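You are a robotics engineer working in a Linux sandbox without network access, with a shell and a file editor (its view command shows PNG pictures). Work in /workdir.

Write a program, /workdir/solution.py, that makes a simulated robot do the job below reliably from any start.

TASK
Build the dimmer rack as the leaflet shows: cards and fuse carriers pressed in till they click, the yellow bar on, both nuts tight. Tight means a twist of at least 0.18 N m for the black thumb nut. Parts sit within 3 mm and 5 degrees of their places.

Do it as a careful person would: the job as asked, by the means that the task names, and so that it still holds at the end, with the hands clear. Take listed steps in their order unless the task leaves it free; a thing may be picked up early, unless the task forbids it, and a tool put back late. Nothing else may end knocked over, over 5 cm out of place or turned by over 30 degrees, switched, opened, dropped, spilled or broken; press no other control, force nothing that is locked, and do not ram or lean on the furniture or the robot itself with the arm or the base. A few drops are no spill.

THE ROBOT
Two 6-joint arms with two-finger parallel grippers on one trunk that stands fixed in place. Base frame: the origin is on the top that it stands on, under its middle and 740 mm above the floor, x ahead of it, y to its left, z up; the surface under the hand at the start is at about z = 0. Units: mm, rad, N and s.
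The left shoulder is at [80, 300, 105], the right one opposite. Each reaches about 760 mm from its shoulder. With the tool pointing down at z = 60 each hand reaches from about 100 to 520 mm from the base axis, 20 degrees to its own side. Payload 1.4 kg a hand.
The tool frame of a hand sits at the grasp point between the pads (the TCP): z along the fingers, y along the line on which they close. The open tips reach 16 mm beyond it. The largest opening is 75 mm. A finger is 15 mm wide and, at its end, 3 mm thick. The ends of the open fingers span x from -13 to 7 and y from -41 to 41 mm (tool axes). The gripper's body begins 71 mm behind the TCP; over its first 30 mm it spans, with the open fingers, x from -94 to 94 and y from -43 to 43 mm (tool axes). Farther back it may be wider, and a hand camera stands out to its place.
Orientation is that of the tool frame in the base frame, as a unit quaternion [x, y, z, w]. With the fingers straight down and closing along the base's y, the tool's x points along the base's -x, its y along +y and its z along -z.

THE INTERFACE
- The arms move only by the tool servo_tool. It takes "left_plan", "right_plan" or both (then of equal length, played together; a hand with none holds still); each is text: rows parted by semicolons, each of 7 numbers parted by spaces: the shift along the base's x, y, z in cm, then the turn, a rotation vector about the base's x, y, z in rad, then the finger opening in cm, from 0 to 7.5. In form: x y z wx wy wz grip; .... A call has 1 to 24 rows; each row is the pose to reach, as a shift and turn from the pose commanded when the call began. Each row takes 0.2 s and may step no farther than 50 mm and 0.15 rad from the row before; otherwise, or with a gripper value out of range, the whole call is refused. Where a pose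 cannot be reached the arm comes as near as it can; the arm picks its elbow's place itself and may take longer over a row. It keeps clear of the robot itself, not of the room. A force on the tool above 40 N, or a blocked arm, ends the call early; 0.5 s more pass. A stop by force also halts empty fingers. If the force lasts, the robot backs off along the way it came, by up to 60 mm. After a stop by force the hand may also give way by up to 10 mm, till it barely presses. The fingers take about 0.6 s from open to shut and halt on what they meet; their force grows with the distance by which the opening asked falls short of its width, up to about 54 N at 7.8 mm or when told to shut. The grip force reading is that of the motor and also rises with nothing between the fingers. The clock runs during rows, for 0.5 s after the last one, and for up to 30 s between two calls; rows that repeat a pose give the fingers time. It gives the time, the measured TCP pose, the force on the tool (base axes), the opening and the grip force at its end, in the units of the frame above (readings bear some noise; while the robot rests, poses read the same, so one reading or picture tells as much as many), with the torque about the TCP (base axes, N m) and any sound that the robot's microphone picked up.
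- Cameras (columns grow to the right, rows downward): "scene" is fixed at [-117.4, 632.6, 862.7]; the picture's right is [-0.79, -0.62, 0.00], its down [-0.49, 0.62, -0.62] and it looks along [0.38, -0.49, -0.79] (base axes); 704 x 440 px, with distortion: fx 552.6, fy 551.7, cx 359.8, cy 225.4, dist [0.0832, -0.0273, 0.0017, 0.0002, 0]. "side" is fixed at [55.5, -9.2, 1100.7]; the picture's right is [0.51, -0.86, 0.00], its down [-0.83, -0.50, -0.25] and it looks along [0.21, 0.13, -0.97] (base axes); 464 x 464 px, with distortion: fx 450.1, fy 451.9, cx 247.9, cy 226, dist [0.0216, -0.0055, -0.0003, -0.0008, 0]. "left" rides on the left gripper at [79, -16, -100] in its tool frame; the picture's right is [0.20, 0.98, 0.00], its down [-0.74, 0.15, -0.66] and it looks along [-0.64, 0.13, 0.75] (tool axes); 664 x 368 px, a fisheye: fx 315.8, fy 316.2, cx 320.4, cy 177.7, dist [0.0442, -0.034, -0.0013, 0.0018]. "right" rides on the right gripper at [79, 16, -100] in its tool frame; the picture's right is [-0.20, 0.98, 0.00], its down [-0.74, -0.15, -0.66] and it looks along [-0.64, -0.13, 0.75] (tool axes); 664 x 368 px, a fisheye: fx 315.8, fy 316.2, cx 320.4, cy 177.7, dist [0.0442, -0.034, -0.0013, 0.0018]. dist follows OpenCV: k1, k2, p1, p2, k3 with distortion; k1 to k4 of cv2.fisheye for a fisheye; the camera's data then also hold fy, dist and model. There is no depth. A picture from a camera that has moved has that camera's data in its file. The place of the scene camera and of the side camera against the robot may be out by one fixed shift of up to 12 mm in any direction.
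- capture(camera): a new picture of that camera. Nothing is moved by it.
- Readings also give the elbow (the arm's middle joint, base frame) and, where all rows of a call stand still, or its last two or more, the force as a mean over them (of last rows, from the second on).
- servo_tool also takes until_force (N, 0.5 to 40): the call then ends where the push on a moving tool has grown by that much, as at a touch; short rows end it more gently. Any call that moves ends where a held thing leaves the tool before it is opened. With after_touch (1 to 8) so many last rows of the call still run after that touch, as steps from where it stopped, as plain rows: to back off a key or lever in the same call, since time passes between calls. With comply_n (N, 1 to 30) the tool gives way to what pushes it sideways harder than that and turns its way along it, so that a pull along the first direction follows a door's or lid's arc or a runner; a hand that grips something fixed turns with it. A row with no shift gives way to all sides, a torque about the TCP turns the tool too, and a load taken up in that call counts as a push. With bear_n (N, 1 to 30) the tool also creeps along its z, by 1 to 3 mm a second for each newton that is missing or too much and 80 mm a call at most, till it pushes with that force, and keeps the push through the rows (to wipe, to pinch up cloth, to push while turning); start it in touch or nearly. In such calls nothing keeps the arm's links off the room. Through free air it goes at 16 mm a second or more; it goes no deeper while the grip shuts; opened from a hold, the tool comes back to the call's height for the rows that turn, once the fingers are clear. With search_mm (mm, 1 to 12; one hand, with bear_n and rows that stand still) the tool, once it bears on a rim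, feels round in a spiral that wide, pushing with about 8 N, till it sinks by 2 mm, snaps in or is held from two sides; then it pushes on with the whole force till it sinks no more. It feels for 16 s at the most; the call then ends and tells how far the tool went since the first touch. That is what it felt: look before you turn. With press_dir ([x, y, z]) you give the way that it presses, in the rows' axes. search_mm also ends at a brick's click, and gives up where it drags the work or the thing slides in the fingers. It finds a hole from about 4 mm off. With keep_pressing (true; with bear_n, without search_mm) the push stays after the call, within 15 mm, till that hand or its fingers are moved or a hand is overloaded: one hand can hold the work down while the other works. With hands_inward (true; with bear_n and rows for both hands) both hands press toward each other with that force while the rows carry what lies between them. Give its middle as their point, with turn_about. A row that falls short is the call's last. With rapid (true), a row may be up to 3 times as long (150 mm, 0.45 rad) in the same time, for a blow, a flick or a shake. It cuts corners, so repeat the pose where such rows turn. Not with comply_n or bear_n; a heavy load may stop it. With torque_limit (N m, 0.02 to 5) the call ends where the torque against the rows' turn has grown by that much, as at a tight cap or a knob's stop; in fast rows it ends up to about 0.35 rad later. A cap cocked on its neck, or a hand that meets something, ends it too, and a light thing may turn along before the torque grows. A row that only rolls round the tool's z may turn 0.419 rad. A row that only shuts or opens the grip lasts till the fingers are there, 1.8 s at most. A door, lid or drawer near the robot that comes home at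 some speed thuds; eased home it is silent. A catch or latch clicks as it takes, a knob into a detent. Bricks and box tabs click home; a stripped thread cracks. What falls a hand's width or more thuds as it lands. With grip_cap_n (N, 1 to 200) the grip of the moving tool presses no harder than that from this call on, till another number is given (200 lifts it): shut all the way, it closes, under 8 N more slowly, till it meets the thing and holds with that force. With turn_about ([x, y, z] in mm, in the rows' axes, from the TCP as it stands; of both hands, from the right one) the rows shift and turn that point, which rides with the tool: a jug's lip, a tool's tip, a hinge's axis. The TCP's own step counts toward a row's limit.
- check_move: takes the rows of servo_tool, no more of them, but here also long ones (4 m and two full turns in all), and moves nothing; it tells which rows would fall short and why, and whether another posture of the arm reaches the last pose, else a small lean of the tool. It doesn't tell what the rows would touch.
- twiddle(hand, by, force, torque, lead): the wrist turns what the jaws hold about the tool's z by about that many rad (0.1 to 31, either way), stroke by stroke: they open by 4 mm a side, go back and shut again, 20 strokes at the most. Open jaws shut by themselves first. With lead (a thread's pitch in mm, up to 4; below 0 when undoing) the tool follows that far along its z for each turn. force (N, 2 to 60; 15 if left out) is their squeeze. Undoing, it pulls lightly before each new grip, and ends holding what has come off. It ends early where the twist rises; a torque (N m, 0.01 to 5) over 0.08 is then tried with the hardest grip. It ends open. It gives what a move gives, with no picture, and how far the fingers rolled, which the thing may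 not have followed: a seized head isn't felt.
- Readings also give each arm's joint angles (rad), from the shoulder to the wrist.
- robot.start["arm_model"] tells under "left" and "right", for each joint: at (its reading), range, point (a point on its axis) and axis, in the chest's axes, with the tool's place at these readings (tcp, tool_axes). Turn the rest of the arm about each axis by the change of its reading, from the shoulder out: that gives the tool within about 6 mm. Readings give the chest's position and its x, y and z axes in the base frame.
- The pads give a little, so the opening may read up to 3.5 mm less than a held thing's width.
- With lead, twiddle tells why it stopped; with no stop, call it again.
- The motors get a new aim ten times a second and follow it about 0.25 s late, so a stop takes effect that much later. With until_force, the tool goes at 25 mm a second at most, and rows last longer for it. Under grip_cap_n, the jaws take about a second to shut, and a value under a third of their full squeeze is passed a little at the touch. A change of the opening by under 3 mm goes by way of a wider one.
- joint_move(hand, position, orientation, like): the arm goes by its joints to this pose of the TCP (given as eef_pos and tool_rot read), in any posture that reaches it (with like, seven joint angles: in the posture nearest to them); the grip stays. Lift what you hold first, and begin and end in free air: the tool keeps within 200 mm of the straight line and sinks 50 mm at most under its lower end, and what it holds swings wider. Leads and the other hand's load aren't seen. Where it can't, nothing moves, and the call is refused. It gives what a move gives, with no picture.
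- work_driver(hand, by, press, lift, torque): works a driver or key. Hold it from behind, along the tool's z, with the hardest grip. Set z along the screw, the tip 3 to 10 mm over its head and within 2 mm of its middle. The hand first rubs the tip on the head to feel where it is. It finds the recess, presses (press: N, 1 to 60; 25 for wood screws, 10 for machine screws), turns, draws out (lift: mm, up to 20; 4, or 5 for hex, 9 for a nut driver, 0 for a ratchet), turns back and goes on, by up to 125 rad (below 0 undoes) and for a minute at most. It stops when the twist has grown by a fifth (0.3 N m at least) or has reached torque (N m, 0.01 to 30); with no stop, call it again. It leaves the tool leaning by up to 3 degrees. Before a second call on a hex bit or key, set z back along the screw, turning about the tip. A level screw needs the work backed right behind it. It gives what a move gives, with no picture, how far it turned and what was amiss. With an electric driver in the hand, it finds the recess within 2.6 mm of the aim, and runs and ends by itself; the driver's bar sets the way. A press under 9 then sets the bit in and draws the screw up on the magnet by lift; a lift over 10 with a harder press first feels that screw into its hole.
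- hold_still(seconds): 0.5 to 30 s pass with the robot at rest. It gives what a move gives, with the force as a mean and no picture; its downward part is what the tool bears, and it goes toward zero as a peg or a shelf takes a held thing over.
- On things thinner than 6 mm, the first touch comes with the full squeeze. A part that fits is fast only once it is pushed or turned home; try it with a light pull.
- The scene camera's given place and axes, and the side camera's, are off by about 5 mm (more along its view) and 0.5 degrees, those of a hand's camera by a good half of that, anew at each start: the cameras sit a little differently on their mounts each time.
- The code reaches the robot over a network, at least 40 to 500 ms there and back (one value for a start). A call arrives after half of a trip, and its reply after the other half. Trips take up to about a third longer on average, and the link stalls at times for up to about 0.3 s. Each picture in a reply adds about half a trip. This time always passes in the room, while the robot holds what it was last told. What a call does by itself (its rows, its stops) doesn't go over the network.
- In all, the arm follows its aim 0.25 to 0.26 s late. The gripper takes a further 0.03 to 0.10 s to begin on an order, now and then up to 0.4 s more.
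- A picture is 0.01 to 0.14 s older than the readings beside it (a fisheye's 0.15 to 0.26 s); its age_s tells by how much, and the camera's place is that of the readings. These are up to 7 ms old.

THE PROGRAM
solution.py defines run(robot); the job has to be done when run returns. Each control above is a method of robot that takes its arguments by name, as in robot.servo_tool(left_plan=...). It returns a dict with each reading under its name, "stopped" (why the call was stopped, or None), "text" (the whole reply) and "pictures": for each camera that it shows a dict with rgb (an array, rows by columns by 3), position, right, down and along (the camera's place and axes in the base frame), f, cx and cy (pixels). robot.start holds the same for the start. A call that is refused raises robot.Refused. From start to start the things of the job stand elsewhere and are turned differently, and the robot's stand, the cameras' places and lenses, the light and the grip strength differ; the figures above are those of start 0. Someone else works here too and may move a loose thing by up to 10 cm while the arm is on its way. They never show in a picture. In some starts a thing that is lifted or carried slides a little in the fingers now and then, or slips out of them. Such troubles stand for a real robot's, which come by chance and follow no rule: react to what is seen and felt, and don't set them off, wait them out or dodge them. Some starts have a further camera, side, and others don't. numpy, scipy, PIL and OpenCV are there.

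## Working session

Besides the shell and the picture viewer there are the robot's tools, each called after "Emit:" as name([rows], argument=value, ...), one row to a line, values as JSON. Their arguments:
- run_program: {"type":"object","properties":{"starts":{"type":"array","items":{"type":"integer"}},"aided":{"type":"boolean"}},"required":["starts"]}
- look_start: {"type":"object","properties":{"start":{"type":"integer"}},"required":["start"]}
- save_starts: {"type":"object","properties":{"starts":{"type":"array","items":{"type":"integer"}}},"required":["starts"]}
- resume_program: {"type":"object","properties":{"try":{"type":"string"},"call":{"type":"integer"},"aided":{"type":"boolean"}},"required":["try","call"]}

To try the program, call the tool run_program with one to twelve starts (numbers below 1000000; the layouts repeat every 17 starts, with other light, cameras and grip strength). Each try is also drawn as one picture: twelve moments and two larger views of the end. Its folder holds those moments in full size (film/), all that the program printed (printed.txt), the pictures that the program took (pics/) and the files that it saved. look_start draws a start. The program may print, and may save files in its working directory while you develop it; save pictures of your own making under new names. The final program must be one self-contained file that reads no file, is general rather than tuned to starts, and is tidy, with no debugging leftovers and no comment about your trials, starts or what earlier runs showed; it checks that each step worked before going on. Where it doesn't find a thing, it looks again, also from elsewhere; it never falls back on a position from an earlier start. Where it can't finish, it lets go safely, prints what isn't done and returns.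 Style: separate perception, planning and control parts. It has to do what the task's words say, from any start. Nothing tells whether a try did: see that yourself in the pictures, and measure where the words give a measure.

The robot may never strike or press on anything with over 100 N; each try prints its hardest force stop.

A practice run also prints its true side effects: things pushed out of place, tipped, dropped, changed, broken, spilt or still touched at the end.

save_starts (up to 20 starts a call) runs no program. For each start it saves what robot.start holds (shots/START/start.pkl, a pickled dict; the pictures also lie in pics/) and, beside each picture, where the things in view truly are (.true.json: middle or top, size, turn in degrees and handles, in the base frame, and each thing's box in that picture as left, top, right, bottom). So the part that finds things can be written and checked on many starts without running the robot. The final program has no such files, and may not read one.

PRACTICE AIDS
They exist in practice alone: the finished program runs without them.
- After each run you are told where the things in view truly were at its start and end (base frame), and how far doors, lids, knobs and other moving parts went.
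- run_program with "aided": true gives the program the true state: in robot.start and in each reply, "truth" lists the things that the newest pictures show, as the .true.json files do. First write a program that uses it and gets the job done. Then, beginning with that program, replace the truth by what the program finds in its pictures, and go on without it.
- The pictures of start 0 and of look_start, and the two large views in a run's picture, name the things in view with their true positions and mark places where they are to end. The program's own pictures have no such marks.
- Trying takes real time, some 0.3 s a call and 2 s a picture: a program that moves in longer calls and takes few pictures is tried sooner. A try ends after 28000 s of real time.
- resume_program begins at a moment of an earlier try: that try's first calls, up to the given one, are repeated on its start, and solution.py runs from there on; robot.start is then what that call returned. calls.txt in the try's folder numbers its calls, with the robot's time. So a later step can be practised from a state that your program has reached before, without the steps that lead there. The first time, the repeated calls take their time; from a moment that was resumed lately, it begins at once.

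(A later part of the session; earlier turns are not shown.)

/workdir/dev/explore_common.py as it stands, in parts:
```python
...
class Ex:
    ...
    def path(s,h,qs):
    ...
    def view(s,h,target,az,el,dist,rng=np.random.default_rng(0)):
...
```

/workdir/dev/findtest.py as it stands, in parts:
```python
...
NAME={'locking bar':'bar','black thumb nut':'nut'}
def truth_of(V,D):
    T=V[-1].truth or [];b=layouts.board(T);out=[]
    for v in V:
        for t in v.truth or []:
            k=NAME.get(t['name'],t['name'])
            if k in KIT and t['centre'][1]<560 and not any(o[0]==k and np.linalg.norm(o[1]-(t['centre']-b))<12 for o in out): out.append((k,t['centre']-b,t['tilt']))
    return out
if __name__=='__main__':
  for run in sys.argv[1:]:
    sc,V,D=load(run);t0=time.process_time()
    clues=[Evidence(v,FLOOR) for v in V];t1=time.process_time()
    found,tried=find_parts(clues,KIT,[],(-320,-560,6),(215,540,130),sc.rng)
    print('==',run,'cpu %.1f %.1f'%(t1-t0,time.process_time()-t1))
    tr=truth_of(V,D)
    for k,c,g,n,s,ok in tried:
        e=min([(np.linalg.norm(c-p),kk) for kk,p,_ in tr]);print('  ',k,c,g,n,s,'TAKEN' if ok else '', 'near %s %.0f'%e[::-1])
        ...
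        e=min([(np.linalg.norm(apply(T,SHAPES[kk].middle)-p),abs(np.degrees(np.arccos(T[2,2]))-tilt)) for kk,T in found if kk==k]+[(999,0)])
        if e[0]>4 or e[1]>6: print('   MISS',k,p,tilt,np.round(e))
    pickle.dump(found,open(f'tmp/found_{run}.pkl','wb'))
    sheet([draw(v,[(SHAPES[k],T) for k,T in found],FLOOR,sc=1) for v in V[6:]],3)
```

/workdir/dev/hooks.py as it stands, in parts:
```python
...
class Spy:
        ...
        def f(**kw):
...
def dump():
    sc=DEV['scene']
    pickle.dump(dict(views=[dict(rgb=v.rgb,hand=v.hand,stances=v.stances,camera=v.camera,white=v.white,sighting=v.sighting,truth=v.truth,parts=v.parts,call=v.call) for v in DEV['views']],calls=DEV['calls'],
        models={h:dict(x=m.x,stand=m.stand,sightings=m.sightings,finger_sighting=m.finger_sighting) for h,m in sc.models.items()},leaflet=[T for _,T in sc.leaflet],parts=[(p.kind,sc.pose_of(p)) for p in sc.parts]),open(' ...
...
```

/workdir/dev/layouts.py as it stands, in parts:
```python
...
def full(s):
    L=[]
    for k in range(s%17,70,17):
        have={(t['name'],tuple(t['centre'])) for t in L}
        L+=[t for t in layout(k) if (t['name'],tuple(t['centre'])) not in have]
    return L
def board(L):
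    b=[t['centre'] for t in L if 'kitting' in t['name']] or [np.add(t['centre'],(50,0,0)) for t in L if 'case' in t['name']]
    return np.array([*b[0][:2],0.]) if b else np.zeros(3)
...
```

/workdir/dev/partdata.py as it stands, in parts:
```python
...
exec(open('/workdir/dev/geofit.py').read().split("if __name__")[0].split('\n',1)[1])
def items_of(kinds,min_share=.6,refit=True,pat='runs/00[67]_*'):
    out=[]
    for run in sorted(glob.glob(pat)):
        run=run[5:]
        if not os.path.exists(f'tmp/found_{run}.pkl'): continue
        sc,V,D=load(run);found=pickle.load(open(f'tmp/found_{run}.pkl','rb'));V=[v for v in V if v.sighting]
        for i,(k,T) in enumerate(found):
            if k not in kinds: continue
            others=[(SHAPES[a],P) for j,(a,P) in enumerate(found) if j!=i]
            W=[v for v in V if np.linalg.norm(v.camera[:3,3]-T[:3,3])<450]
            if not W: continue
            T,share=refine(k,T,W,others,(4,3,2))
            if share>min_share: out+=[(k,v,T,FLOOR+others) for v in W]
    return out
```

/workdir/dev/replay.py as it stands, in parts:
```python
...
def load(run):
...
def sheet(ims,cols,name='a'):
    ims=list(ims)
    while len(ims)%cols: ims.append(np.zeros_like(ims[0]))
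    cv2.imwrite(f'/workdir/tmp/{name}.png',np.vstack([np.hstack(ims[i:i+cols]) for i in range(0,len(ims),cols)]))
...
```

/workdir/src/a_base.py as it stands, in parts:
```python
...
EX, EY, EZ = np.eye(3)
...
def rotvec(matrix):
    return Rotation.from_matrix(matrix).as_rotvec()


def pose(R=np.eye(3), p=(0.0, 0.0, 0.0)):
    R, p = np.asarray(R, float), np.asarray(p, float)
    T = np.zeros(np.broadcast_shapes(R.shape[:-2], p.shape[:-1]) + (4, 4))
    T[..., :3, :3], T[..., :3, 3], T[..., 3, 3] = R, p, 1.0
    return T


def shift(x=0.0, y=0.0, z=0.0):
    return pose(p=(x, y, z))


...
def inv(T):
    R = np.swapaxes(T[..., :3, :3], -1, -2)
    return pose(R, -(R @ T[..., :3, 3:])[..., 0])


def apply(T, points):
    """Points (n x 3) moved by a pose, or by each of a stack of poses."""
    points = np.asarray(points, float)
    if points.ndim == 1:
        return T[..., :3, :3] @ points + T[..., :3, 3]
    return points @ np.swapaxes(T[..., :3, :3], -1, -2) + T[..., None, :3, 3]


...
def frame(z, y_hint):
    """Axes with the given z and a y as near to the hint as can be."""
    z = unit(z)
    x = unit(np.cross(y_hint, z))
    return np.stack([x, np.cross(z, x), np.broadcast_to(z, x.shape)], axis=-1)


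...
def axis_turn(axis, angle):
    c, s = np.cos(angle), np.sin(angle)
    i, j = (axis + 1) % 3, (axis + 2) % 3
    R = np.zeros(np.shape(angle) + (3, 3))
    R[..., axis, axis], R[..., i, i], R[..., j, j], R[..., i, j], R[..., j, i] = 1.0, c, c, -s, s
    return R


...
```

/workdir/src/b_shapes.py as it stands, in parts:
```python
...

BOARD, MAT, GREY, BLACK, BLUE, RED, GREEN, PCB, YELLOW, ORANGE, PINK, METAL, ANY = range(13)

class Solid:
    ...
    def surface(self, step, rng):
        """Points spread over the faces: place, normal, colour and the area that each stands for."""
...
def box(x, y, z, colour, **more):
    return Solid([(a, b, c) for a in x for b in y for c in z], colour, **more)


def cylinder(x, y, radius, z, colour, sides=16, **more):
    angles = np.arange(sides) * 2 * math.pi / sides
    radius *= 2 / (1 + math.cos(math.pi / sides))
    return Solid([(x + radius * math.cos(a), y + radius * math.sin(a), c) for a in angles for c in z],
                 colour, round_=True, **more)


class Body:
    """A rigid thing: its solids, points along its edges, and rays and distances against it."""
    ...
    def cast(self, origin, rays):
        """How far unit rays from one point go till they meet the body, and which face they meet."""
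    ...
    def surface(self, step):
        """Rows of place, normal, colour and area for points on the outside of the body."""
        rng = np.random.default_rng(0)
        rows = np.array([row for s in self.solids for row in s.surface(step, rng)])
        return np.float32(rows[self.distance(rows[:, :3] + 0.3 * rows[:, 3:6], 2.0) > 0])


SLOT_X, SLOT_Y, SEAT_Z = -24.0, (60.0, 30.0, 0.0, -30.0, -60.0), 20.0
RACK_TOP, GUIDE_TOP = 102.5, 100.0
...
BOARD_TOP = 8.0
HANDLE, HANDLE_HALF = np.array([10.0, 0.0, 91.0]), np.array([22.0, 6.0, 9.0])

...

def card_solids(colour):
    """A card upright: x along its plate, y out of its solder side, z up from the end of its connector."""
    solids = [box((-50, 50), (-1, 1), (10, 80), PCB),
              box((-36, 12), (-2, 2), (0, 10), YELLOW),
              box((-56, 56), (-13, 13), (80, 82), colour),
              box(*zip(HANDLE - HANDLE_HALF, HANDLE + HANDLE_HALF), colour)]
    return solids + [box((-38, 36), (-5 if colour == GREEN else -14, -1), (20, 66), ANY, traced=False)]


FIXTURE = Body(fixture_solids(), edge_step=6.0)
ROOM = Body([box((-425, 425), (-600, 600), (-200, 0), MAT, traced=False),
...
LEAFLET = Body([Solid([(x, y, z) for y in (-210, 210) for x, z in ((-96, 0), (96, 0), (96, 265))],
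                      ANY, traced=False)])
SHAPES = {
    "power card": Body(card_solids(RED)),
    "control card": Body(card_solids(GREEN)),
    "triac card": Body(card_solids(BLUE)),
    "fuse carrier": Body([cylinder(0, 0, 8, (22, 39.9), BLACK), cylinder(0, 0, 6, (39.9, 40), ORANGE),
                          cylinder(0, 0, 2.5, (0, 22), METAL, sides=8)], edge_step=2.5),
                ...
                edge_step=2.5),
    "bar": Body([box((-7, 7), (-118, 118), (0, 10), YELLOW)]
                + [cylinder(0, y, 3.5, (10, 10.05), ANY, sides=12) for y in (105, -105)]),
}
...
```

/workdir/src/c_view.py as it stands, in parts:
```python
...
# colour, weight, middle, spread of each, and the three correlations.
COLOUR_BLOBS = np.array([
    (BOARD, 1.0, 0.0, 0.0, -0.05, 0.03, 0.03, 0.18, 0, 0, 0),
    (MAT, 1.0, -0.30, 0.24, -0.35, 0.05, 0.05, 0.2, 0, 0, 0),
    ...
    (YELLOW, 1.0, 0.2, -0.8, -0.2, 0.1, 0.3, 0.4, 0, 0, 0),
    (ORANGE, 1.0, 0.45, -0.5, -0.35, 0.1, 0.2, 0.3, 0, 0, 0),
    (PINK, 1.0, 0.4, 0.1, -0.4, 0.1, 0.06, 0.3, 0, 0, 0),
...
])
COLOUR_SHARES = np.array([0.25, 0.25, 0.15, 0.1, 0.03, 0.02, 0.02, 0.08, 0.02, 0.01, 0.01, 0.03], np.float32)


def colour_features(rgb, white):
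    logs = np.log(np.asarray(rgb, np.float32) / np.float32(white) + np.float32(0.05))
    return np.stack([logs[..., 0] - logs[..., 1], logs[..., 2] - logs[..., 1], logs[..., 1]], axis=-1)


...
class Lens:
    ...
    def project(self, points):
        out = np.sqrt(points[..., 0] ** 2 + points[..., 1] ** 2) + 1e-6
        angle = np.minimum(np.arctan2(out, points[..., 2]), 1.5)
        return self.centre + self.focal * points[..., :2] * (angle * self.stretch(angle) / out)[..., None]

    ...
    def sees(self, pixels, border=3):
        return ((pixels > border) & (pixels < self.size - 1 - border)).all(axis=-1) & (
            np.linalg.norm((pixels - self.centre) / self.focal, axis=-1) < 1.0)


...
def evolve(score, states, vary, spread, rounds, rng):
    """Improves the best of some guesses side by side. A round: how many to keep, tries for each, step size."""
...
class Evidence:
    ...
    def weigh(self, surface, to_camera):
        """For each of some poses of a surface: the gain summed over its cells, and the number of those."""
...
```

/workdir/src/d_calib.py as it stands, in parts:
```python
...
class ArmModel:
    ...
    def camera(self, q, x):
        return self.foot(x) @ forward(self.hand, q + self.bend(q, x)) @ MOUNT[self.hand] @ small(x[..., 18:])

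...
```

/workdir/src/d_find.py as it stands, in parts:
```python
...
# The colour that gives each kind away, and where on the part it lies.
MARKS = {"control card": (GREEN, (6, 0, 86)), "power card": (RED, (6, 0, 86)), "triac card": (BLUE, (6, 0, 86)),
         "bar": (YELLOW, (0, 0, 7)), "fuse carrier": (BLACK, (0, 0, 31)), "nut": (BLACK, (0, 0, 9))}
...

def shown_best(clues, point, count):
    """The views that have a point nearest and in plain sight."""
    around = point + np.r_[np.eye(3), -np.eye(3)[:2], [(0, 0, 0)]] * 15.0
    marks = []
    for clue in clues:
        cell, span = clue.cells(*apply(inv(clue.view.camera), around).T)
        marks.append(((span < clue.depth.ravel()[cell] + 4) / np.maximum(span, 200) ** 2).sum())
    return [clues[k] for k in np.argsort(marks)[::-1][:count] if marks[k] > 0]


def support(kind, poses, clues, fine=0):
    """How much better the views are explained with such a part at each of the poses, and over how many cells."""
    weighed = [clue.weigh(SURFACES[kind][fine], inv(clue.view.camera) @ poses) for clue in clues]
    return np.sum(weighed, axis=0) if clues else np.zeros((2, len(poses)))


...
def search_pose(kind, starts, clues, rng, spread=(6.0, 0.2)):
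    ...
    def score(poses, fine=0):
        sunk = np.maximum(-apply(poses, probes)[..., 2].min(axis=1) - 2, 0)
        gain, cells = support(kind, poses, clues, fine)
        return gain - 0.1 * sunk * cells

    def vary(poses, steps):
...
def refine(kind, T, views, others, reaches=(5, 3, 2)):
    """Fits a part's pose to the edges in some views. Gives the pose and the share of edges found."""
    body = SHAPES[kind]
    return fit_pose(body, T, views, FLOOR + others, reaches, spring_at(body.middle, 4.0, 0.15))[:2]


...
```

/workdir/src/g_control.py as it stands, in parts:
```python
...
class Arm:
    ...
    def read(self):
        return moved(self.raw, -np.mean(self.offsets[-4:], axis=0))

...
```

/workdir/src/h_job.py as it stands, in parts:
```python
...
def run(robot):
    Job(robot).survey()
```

View /workdir/tmp/a.png

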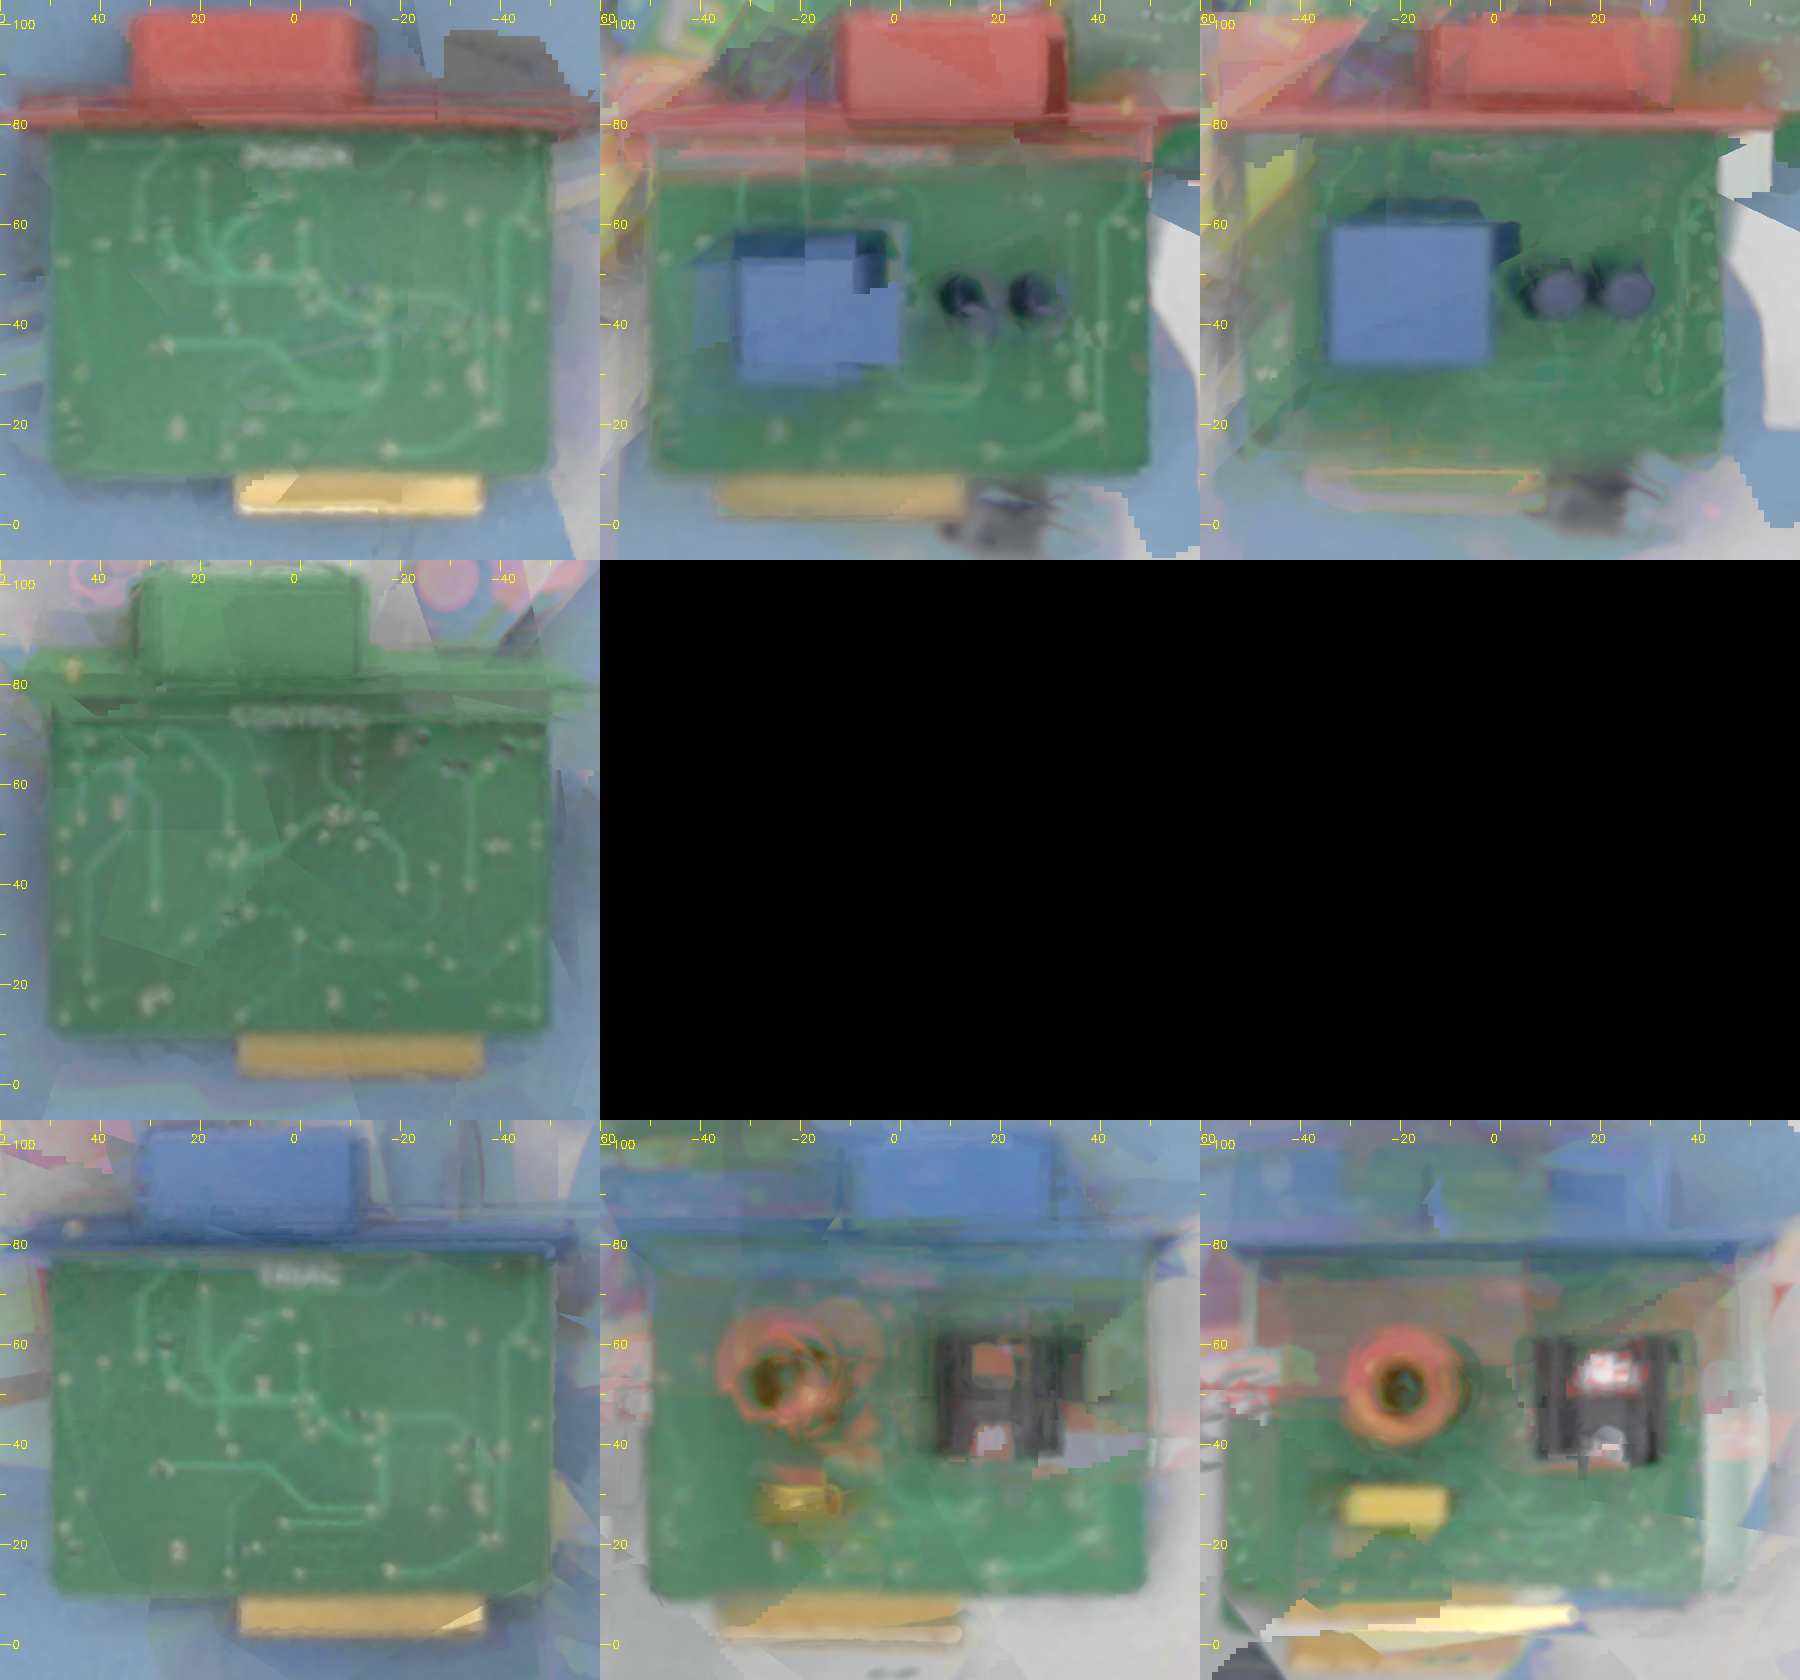

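```bash
cd /workdir; python3 - <<'E'
p='src/b_shapes.py';s=open(p).read()
old=s[s.index('def card_solids'):s.index('FIXTURE = Body')]
new='''def card_solids(colour, *components):
    """A card upright: x along its plate, y out of its solder side, z up from the end of its connector."""
    return [box((-50, 50), (-0.9, 0.9), (8, 78), PCB),
            box((-36, 12), (-1.2, 1.2), (0, 8), GOLD),
            box((-56, 56), (-13, 13), (78, 80), colour),
            box(*zip(HANDLE - HANDLE_HALF, HANDLE + HANDLE_HALF), colour),
            *(box(x, (-height, -0.9), z, tint, traced=False) for x, z, height, tint in components)]


'''
s=s.replace(old,new)
s=s.replace('''    "power card": Body(card_solids(RED)),
    "control card": Body(card_solids(GREEN)),
    "triac card": Body(card_solids(BLUE)),
''','''    "power card": Body(card_solids(RED, ((-34, -2), (30, 58), 12.5, BLUE), ((6, 32), (38, 50), 12, BLACK))),
    "control card": Body(card_solids(GREEN, ((-36, 36), (22, 62), 4, ANY))),
    "triac card": Body(card_solids(BLUE, ((-31, -9), (39, 61), 11, ORANGE), ((-30, -10), (22, 30), 9, YELLOW),
                                   ((7, 33), (35, 60), 11, BLACK))),
''')
s=s.replace('YELLOW, ORANGE, PINK, METAL, ANY = range(13)','YELLOW, GOLD, ORANGE, PINK, METAL, ANY = range(14)')
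s=s.replace('np.array([10.0, 0.0, 91.0]), np.array([22.0, 6.0, 9.0])','np.array([10.0, 0.0, 90.0]), np.array([21.7, 5.6, 10.0])')
s=s.replace('(60.0, 30.0, 0.0, -30.0, -60.0), 20.0','(60.0, 30.0, 0.0, -30.0, -60.0), 22.0')
open(p,'w').write(s)
p='src/c_view.py';s=open(p).read()
s=s.replace("    (ORANGE, 1.0,","    (GOLD, 1.0, 0.2, -0.6, -0.2, 0.1, 0.3, 0.4, 0, 0, 0),\n    (ORANGE, 1.0,").replace("0.08, 0.02, 0.01, 0.01, 0.03]","0.08, 0.02, 0.01, 0.01, 0.01, 0.02]")
open(p,'w').write(s)
p='src/d_find.py';s=open(p).read()
s=s.replace('(6, 0, 86)','(6, 0, 84)')
s=s.replace('''        sunk = np.maximum(-apply(poses, probes)[..., 2].min(axis=1) - 2, 0)
        gain, cells = support(kind, poses, clues, fine)
        return gain - 0.1 * sunk * cells
''','''        height = above_floor(apply(poses, probes)).min(axis=1)
        gain, cells = support(kind, poses, clues, fine)
        return gain - cells * (0.1 * np.maximum(-height - 1.5, 0) + 0.05 * np.clip(height - 1.5, 0, 3))
''')
s=s.replace('''def shown_best(''','''def above_floor(points):
    on_board = (abs(points[..., 0]) < 148) & (abs(points[..., 1]) < 378)
    return points[..., 2] - BOARD_TOP * on_board


def find_leaflet(clues, rng):
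    """The pose of the leaflet on its stand behind the board, by its white page against the mat."""
    page = LEAFLET.surface(16.0)
    page = page[(page[:, 3] < -0.5) & (page[:, 2] < 90)]
    page[:, 6] = BOARD

    def placement(states):
        return pose(axis_turn(2, states[:, 2]), np.c_[states[:, :2], np.zeros(len(states))])

    def score(states):
        return sum(clue.weigh(page, inv(clue.view.camera) @ placement(states))[0] for clue in clues)

    guesses = np.array([(x, y, 0.0) for x in range(250, 331, 20) for y in range(-200, 201, 25)])
    rounds = [(3, 20, 1.0), (1, 40, 0.7), (1, 40, 0.5), (1, 40, 0.3)]
    return placement(evolve(score, guesses, np.add, np.array([10, 15, 0.05]), rounds, rng)[0])[0]


def shown_best(''')
open(p,'w').write(s)
p='dev/findtest.py';s=open(p).read()
s=s.replace("t1=time.process_time()\n","L=[(LEAFLET,find_leaflet(clues,sc.rng))];t1=time.process_time()\n").replace("KIT,[],","KIT,L,")
s=s.replace("    tr=truth_of(V,D)\n","    tr=truth_of(V,D,run);lf=[t for v in V for t in v.truth or [] if t['name']=='leaflet' and t['centre'][1]<500];print('   leaflet',L[0][1][:2,3],np.degrees(rotvec(L[0][1][:3,:3])[2]).round(1),lf and (lf[0]['centre']-layouts.board(layouts.full(int(run.split('start')[1]))+V[-1].truth),lf[0]['yaw']))\n")
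s=s.replace("def truth_of(V,D):\n    T=V[-1].truth or [];b=layouts.board(T)","def truth_of(V,D,run):\n    b=layouts.board(layouts.full(int(run.split('start')[1]))+V[-1].truth)")
s=s.replace("if e[0]>4 or e[1]>6:","if e[0]>4 or (e[1]>6 and k!='bar'):").replace("pickle.dump(found,","pickle.dump(L[0][1],open(f'tmp/leaf_{run}.pkl','wb'));pickle.dump(found,")
open(p,'w').write(s)
E
cat > dev/allfind.sh <<'E'
cd /workdir; export OMP_NUM_THREADS=1 OPENBLAS_NUM_THREADS=1
(python3 dev/findtest.py 006_start0 006_start11 007_start1 007_start2 007_start3 007_start4 > tmp/f1.txt 2>&1 &  python3 dev/findtest.py 007_start5 007_start6 007_start8 007_start9 007_start15 > tmp/f2.txt 2>&1; wait); cat tmp/f1.txt tmp/f2.txt > tmp/f.txt
E
sh dev/allfind.sh;  grep -E "==|MISS|leaflet|Error|line" tmp/f.txt
```

```text
== 006_start0 cpu 0.7 5.4
   leaflet [287.66  45.52] -5.6 (array([285.,  44., 133.]), -96.0)
   MISS fuse carrier [-196.  -39.   20.] 0 [116.   3.]
   MISS nut [-123. -456.    8.] 0 [  4. 132.]
   MISS nut [95. -6. 16.] 0 [264. 101.]
== 006_start11 cpu 0.7 5.7
   leaflet [294.45  28.88] 3.2 (array([293.,  32., 133.]), -87.0)
   MISS nut [ -25. -175.   16.] 0 [  4. 124.]
== 007_start1 cpu 0.8 5.7
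   leaflet [280.23 -94.71] -2.0 (array([281., -93., 133.]), -91.0)
   MISS control card [  66. -245.   58.] 4 [ 6. 74.]
   MISS nut [-105. -445.    8.] 0 [  4. 136.]
== 007_start2 cpu 0.8 5.8
   leaflet [292.63  75.3 ] 0.3 (array([293.,  73., 133.]), -86.0)
   MISS control card [-168. -144.   18.] 74 [ 7. 44.]
   MISS fuse carrier [ -85. -441.   20.] 0 [49.  1.]
   MISS fuse carrier [ -34. -400.   20.] 0 [57.  1.]
   MISS nut [79. 90. 16.] 0 [229.  99.]
== 007_start3 cpu 0.8 6.6
   leaflet [282.26  79.32] -4.0 (array([281.,  85., 133.]), -93.0)
   MISS bar [-120.  253.   23.] 0 [5. 2.]
   MISS control card [-213. -315.    9.] 81 [17.  2.]
   MISS fuse carrier [-154. -411.   20.] 0 [144.   0.]
   MISS nut [  25. -340.   16.] 0 [  4. 117.]
   MISS nut [ 66. -74.  16.] 0 [  3. 131.]
== 007_start4 cpu 0.7 5.9
   leaflet [277.88 -55.26] -3.5 (array([277., -60., 133.]), -93.0)
   MISS fuse carrier [ 98. -83.  28.] 0 [196. 138.]
   MISS nut [ -17. -314.   16.] 0 [  4. 136.]
   MISS nut [-192.  -74.    8.] 0 [  6. 137.]
== 007_start5 cpu 0.8 5.8
   leaflet [285.61 -74.42] 3.2 (array([286., -71., 133.]), -86.0)
   MISS control card [  44. -180.   44.] 128 [10. 72.]
   MISS fuse carrier [-161.  -44.   20.] 0 [229.  96.]
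   MISS fuse carrier [-180. -392.   20.] 0 [249.  99.]
   MISS fuse carrier [ -23. -148.   16.] 90 [58.  6.]
   MISS nut [  62. -305.   16.] 0 [ 67. 123.]
   MISS nut [   1. -329.   16.] 0 [  3. 123.]
== 007_start6 cpu 0.8 5.5
   leaflet [283.81  14.8 ] -3.9 (array([279.,  18., 133.]), -94.0)
   MISS control card [-246.  -90.    9.] 81 [ 3. 13.]
   MISS fuse carrier [-204. -254.   20.] 0 [141.   1.]
   MISS nut [-157. -257.   11.] 48 [  2. 105.]
   MISS nut [ -68. -387.   11.] 52 [ 5. 75.]
== 007_start8 cpu 0.7 5.2
   leaflet [303.33  33.8 ] 0.6 (array([300.,  40., 133.]), -90.0)
   MISS fuse carrier [-122. -251.   29.] 8 [ 9. 14.]
   MISS nut [-221. -103.    8.] 0 [ 2. 33.]
   MISS nut [-229. -160.    8.] 0 [  6. 138.]
== 007_start9 cpu 0.7 5.5
   leaflet [283.15 -25.19] 4.7 (array([283., -30., 133.]), -85.0)
   MISS control card [  76. -246.   35.] 79 [ 1. 10.]
   MISS nut [  47. -325.   16.] 0 [108.  75.]
   MISS nut [ 96. -54.  16.] 0 [172.  75.]
== 007_start15 cpu 0.7 6.0
   leaflet [ 295.17 -104.95] 2.4 (array([ 294., -108.,  133.]), -87.0)
   MISS bar [-120.  252.   23.] 0 [  8. 104.]
   MISS control card [  74. -227.   37.] 69 [5. 0.]
   MISS fuse carrier [-201. -311.   20.] 0 [103.   1.]
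   MISS fuse carrier [-197. -134.   20.] 0 [105.   1.]
   MISS nut [ 90. -62.  16.] 0 [  3. 125.]
```

```bash
cd /workdir; cat > tmp/c1.py <<'E'
exec(open('/workdir/dev/findtest.py').read().split("if __name__")[0])
def crop(v,p,half=22,size=160):
    c=v.camera[:3,3];R=frame(p-c,-EZ);g=(np.arange(size)+.5)/size*2*half-half
    P=p+g[None,:,None]*R[:,0]+g[:,None,None]*R[:,1]
    px=v.lens.project(apply(inv(v.camera),P.reshape(-1,3))).reshape(size,size,2).astype(np.float32)
    o=cv2.remap(v.rgb,px,None,cv2.INTER_CUBIC).astype(np.float32)/np.float32(v.white)*150
    return (255*np.clip(o/200,0,1)**.55).astype(np.uint8)[...,::-1].copy()
out={'nut':[],'fuse carrier':[]}
for run in sorted(glob.glob('runs/00[67]_*')):
    run=run[5:]
    if 'start14' in run: continue
    sc,V,D=load(run)
    for k,p,tilt in truth_of(V,D,run):
        if k not in out: continue
        for v in V:
            d=p-v.camera[:3,3];n=np.linalg.norm(d)
            if v.sighting and v.lens.sees(v.lens.project(apply(inv(v.camera),p)),20) and cast(FLOOR+v.robot_parts,v.camera[:3,3],(d/n)[None])[0][0]>n:
                im=crop(v,p,26 if k!='nut' else 22);cv2.putText(im,'%d e%d t%d'%(n,np.degrees(np.arcsin(-d[2]/n)),tilt),(2,12),0,.4,(0,255,255));out[k].append((n*(0.75 if tilt>20 else 1),im))
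sheet([i for _,i in sorted(out['nut'],key=lambda a:a[0])[:30]]+[i for _,i in sorted(out['fuse carrier'],key=lambda a:a[0])[:30]],10)
E
python3 tmp/c1.py
```

```text
(no output)
```

View /workdir/tmp/a.png

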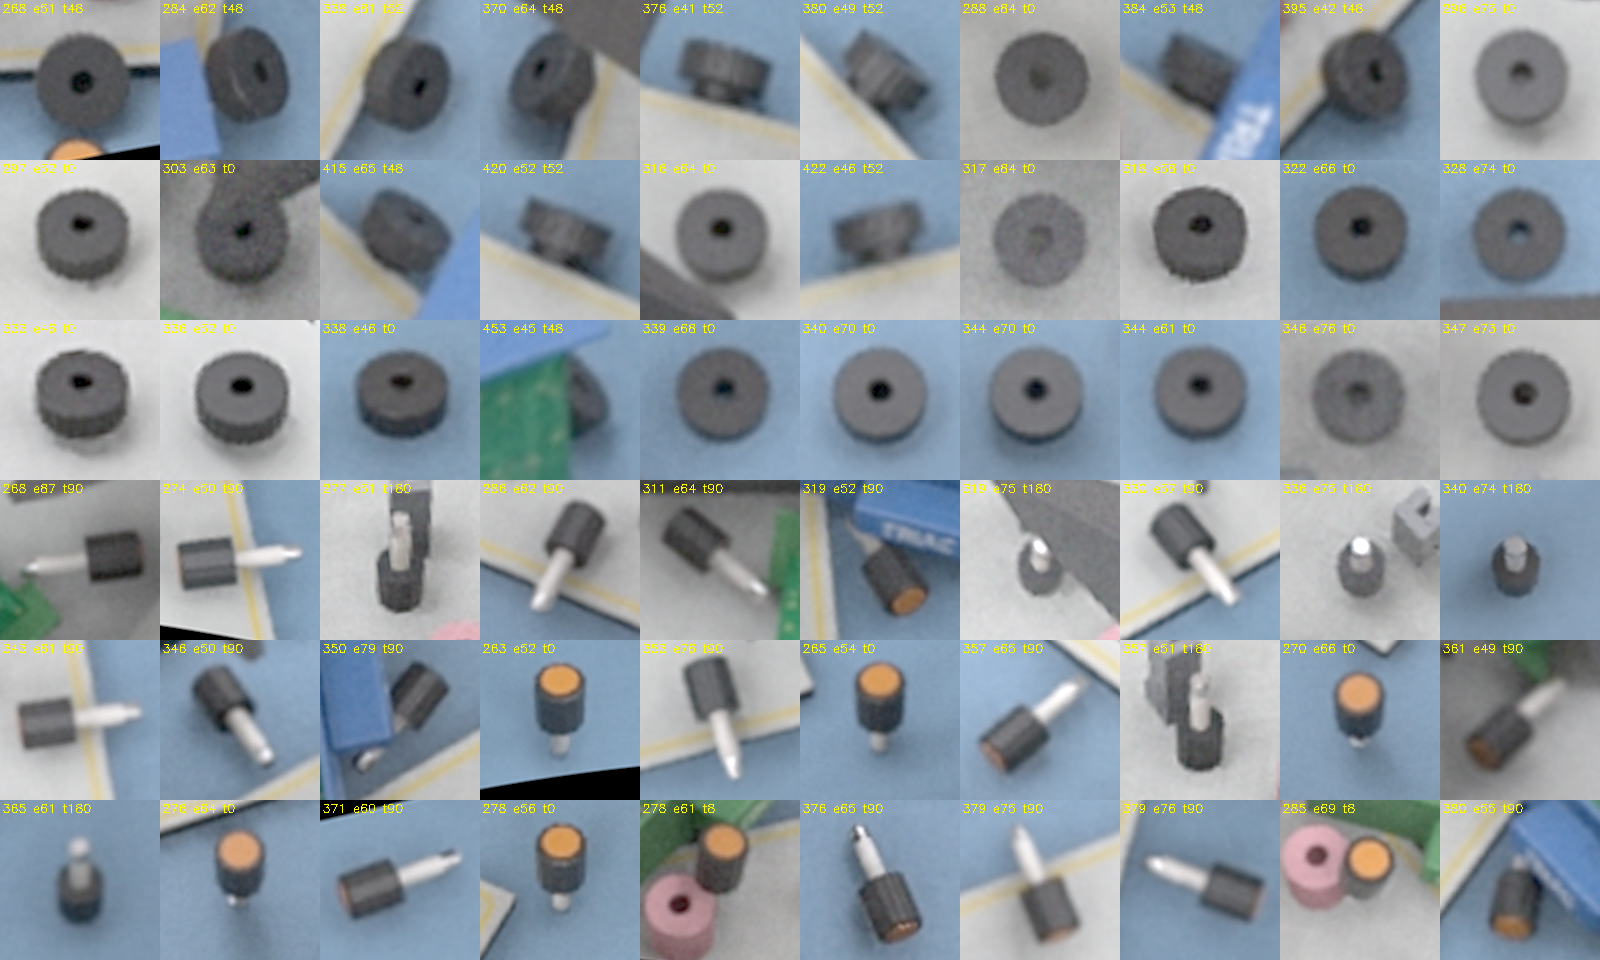

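```bash
cd /workdir; python3 - <<'E'
p='src/b_shapes.py';s=open(p).read()
old=s[s.index('    "fuse carrier": Body('):s.index('    "bar": Body(')]
new='''    "fuse carrier": Body([cylinder(0, 0, 8, (22, 39.9), BLACK), cylinder(0, 0, 6.4, (39.9, 40), ORANGE),
                          cylinder(0, 0, 3.4, (5, 22), METAL, sides=8), cylinder(0, 0, 2.6, (0, 5), METAL, sides=8)],
                         edge_step=2.5),
    "nut": Body([cylinder(0, 0, 12.8, (5, 14.95), BLACK, sides=20), cylinder(0, 0, 7, (0.05, 5), BLACK, sides=12),
                 cylinder(0, 0, 3, (0, 15), HOLE, sides=12)], edge_step=2.5),
'''
s=s.replace(old,new).replace('PINK, METAL, ANY = range(14)','PINK, METAL, HOLE, ANY = range(15)').replace("(10, 10.05), ANY, sides=12)","(-0.05, 10.05), HOLE, sides=12)")
open(p,'w').write(s)
p='src/c_view.py';s=open(p).read()
s=s.replace("    (ORANGE, 1.0,","    (HOLE, 1.0, 0.0, 0.0, -2.0, 0.1, 0.1, 0.5, 0, 0, 0),\n    (ORANGE, 1.0,").replace("0.01, 0.01, 0.01, 0.02]","0.01, 0.01, 0.01, 0.02, 0.01]")
open(p,'w').write(s)
E
cat > dev/train.py <<'E'
exec(open('/workdir/dev/findtest.py').read().split("if __name__")[0])
NAMES='BOARD MAT GREY BLACK BLUE RED GREEN PCB YELLOW GOLD ORANGE PINK METAL HOLE'.split()
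S={c:[] for c in range(ANY)};rng=np.random.default_rng(0)
for run in sorted(glob.glob('runs/00[67]_*')):
    run=run[5:]
    if not os.path.exists(f'tmp/found_{run}.pkl'): continue
    sc,V,D=load(run);V=[v for v in V if v.sighting];found=pickle.load(open(f'tmp/found_{run}.pkl','rb'));tr=truth_of(V,D,run);good=[];bad=[(LEAFLET,pickle.load(open(f'tmp/leaf_{run}.pkl','rb')))]
    for k,p,tilt in tr:
        c=[T for kk,T in found if kk==k and np.linalg.norm(apply(T,SHAPES[k].middle)-p)<4 and (k=='bar' or abs(np.degrees(np.arccos(T[2,2]))-tilt)<6)]
        if k in('nut','fuse carrier','bar') and tilt==0: c=[shift(*(p-SHAPES[k].middle))]
        if c:
            W=[v for v in V if np.linalg.norm(v.camera[:3,3]-p)<500];T,share=refine(k,c[0],W,[],(3,2,2)) if W else (0,0)
            if share>.45: good.append((SHAPES[k],T));continue
        r=SHAPES[k].radius+5;bad.append((Body([box((-r,r),(-r,r),(-r,r),ANY)]),shift(*p)))
    for v in V:
        rays=v.lens.cell_rays.reshape(-1,3)@v.camera[:3,:3].T;shape=v.lens.cell_used.shape
        d,c,f=(a.reshape(shape) for a in cast(good+bad+FLOOR+v.robot_parts,v.camera[:3,3],rays))
        F=colour_features(cv2.resize(v.rgb,shape[::-1],interpolation=cv2.INTER_AREA),v.white);part=f//10000<len(good)
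        for k in S:
            m=(c==k)&v.lens.cell_used&(d<600)
            if k in(BLACK,METAL,PCB,HOLE): m&=part
            e=ndimage.binary_erosion(m,iterations=2 if k<3 else 1) if k not in(HOLE,) else m&(d<350)
            x=F[e]
            if len(x)>300: x=x[rng.choice(len(x),300,replace=False)]
            S[k].append(x)
def em(X,K):
    order=np.argsort(X[:,2]);mu=np.array([X[o].mean(0) for o in np.array_split(order,K)]);C=np.array([np.cov(X.T)]*K);w=np.ones(K)/K
    for _ in range(40):
        d2=np.stack([np.einsum('ni,ij,nj->n',X-m,np.linalg.inv(c),X-m) for m,c in zip(mu,C)]);L=w[:,None]/np.sqrt(np.linalg.det(C))[:,None]*(1+d2/5)**-4
        r=L/(L.sum(0)+.05);u=r*8/(5+d2);w=r.sum(1)/r.sum();mu=u@X/u.sum(1)[:,None]
        C=np.array([((X-m).T*uu)@(X-m)/rr.sum() for m,uu,rr in zip(mu,u,r)])+np.diag([.018,.018,.06])**2
    return w,mu,C
rows=[]
for k,K in zip(range(ANY),(2,2,2,2,2,2,2,3,2,2,1,1,2,1)):
    X=np.concatenate(S[k]);w,mu,C=em(X,K)
    for a,m,c in zip(w,mu,C):
        sd=np.sqrt(np.diag(c));r=c/np.outer(sd,sd);rows.append('    (%s, %.2f, %.2f, %.2f, %.2f, %.3f, %.3f, %.2f, %.2f, %.2f, %.2f),'%(NAMES[k],a,*m,*sd,r[0,1],r[0,2],r[1,2]));print(rows[-1],len(X))
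s=open('src/c_view.py').read();a=s.index('COLOUR_BLOBS = np.array([\n')+len('COLOUR_BLOBS = np.array([\n');b=s.index('])\nCOLOUR_SHARES')
open('src/c_view.py','w').write(s[:a]+'\n'.join(rows).replace('-0.00,','0.00,')+'\n'+s[b:])
E
python3 dev/train.py; sh dev/allfind.sh;  grep -E "==|MISS|Error|line" tmp/f.txt
```

```text
    (BOARD, 0.05, 0.06, -0.20, -0.04, 0.029, 0.086, 0.14, -0.70, -0.18, 0.16), 59400
    (BOARD, 0.95, -0.00, 0.00, -0.03, 0.020, 0.021, 0.17, -0.01, 0.02, 0.08), 59400
    (MAT, 0.46, -0.29, 0.24, -0.35, 0.027, 0.022, 0.15, -0.16, 0.03, 0.02), 59338
    (MAT, 0.54, -0.29, 0.24, -0.35, 0.027, 0.022, 0.15, -0.17, 0.04, 0.00), 59338
    (GREY, 0.09, -0.12, 0.06, -1.64, 0.071, 0.063, 0.27, 0.56, 0.23, 0.08), 50261
    (GREY, 0.91, -0.03, 0.07, -0.82, 0.029, 0.036, 0.32, -0.21, 0.22, 0.15), 50261
    (BLACK, 0.26, -0.15, 0.14, -1.74, 0.100, 0.101, 0.32, -0.29, -0.10, 0.08), 12639
    (BLACK, 0.74, 0.00, 0.03, -1.28, 0.033, 0.036, 0.29, 0.00, 0.05, 0.30), 12639
    (BLUE, 0.08, -0.56, 0.43, -1.38, 0.138, 0.069, 0.25, 0.10, -0.11, 0.13), 34839
    (BLUE, 0.92, -0.42, 0.47, -0.77, 0.094, 0.054, 0.27, -0.78, 0.44, -0.29), 34839
    (RED, 0.16, 0.87, -0.13, -1.56, 0.110, 0.094, 0.29, -0.01, -0.46, 0.04), 12585
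    (RED, 0.84, 0.83, -0.06, -1.00, 0.136, 0.044, 0.31, -0.61, -0.73, 0.56), 12585
    (GREEN, 0.09, -0.51, -0.39, -1.16, 0.117, 0.070, 0.34, -0.06, 0.41, -0.14), 6260
    (GREEN, 0.91, -0.55, -0.42, -0.57, 0.087, 0.062, 0.20, 0.85, 0.39, 0.40), 6260
    (PCB, 0.06, -0.90, -0.28, -0.74, 0.189, 0.148, 0.17, 0.82, 0.42, 0.36), 49848
    (PCB, 0.76, -0.60, -0.33, -0.60, 0.150, 0.058, 0.17, 0.78, 0.29, 0.22), 49848
    (PCB, 0.18, -0.25, -0.14, -0.41, 0.136, 0.093, 0.36, 0.92, 0.81, 0.80), 49848
    (YELLOW, 0.13, 0.17, -0.87, -0.53, 0.025, 0.158, 0.20, -0.44, -0.03, 0.22), 23603
    (YELLOW, 0.87, 0.16, -0.76, 0.04, 0.021, 0.126, 0.12, -0.37, -0.11, 0.25), 23603
    (GOLD, 0.85, 0.19, -0.54, -0.29, 0.037, 0.068, 0.31, -0.57, -0.07, 0.01), 4994
    (GOLD, 0.15, 0.05, -0.33, 0.46, 0.050, 0.114, 0.11, -0.63, -0.45, 0.31), 4994
    (ORANGE, 1.00, 0.49, -0.60, -0.50, 0.055, 0.142, 0.29, -0.75, 0.02, 0.00), 2651
    (PINK, 1.00, 0.39, 0.08, -0.55, 0.037, 0.024, 0.35, 0.12, -0.40, 0.24), 16712
    (METAL, 0.36, -0.07, 0.08, -0.69, 0.067, 0.056, 0.25, -0.83, 0.68, -0.65), 460
    (METAL, 0.64, 0.02, -0.00, -0.16, 0.025, 0.031, 0.33, -0.23, 0.07, 0.47), 460
    (HOLE, 1.00, 0.13, -0.60, -1.00, 0.097, 0.501, 0.64, -0.92, 0.51, -0.43), 566
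== 006_start0 cpu 0.8 5.5
   MISS triac card [ 39. 199.  43.] 127 [15.  0.]
   MISS nut [-123. -456.    8.] 0 [  5. 176.]
   MISS nut [95. -6. 16.] 0 [261. 149.]
== 006_start11 cpu 0.8 5.2
   MISS triac card [ -5. 189.  60.] 2 [3. 7.]
   MISS fuse carrier [-101. -436.   20.] 0 [280. 179.]
   MISS nut [  93. -269.   16.] 0 [  4. 177.]
== 007_start1 cpu 0.8 5.3
   MISS bar [-120.  252.   23.] 0 [16.  0.]
   MISS control card [  66. -245.   58.] 4 [ 3. 77.]
   MISS nut [-105. -445.    8.] 0 [  5. 179.]
   MISS nut [ -59. -302.   16.] 0 [ 2. 43.]
== 007_start2 cpu 0.8 5.4
   MISS nut [79. 90. 16.] 0 [224. 123.]
   MISS nut [ -88. -154.   16.] 0 [  4. 172.]
== 007_start3 cpu 0.9 6.5
   MISS fuse carrier [ -42. -321.   28.] 0 [97.  1.]
   MISS nut [  25. -340.   16.] 0 [  5. 179.]
   MISS nut [ 66. -74.  16.] 0 [270. 179.]
== 007_start4 cpu 0.8 6.2
   MISS fuse carrier [ 98. -83.  28.] 0 [166.  63.]
   MISS nut [ -17. -314.   16.] 0 [  5. 178.]
   MISS nut [-192.  -74.    8.] 0 [  6. 176.]
== 007_start5 cpu 0.8 5.5
   MISS fuse carrier [-161.  -44.   20.] 0 [241.  88.]
   MISS fuse carrier [ -23. -148.   16.] 90 [70.  2.]
   MISS nut [  62. -305.   16.] 0 [ 66. 178.]
   MISS nut [   1. -329.   16.] 0 [  4. 178.]
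== 007_start6 cpu 0.8 5.5
   MISS nut [-157. -257.   11.] 48 [  2. 106.]
== 007_start8 cpu 0.9 5.5
   MISS bar [-120.  252.   23.] 0 [ 16. 176.]
   MISS fuse carrier [-122. -251.   29.] 8 [ 9. 16.]
   MISS nut [-221. -103.    8.] 0 [ 0. 15.]
   MISS nut [-229. -160.    8.] 0 [  5. 176.]
== 007_start9 cpu 0.9 5.4
   MISS nut [  47. -325.   16.] 0 [  3. 144.]
   MISS nut [ 96. -54.  16.] 0 [277. 144.]
== 007_start15 cpu 0.8 5.6
   MISS bar [-120.  252.   23.] 0 [16.  3.]
   MISS fuse carrier [-201. -311.   20.] 0 [103.   1.]
   MISS nut [ 90. -62.  16.] 0 [  4. 178.]
```

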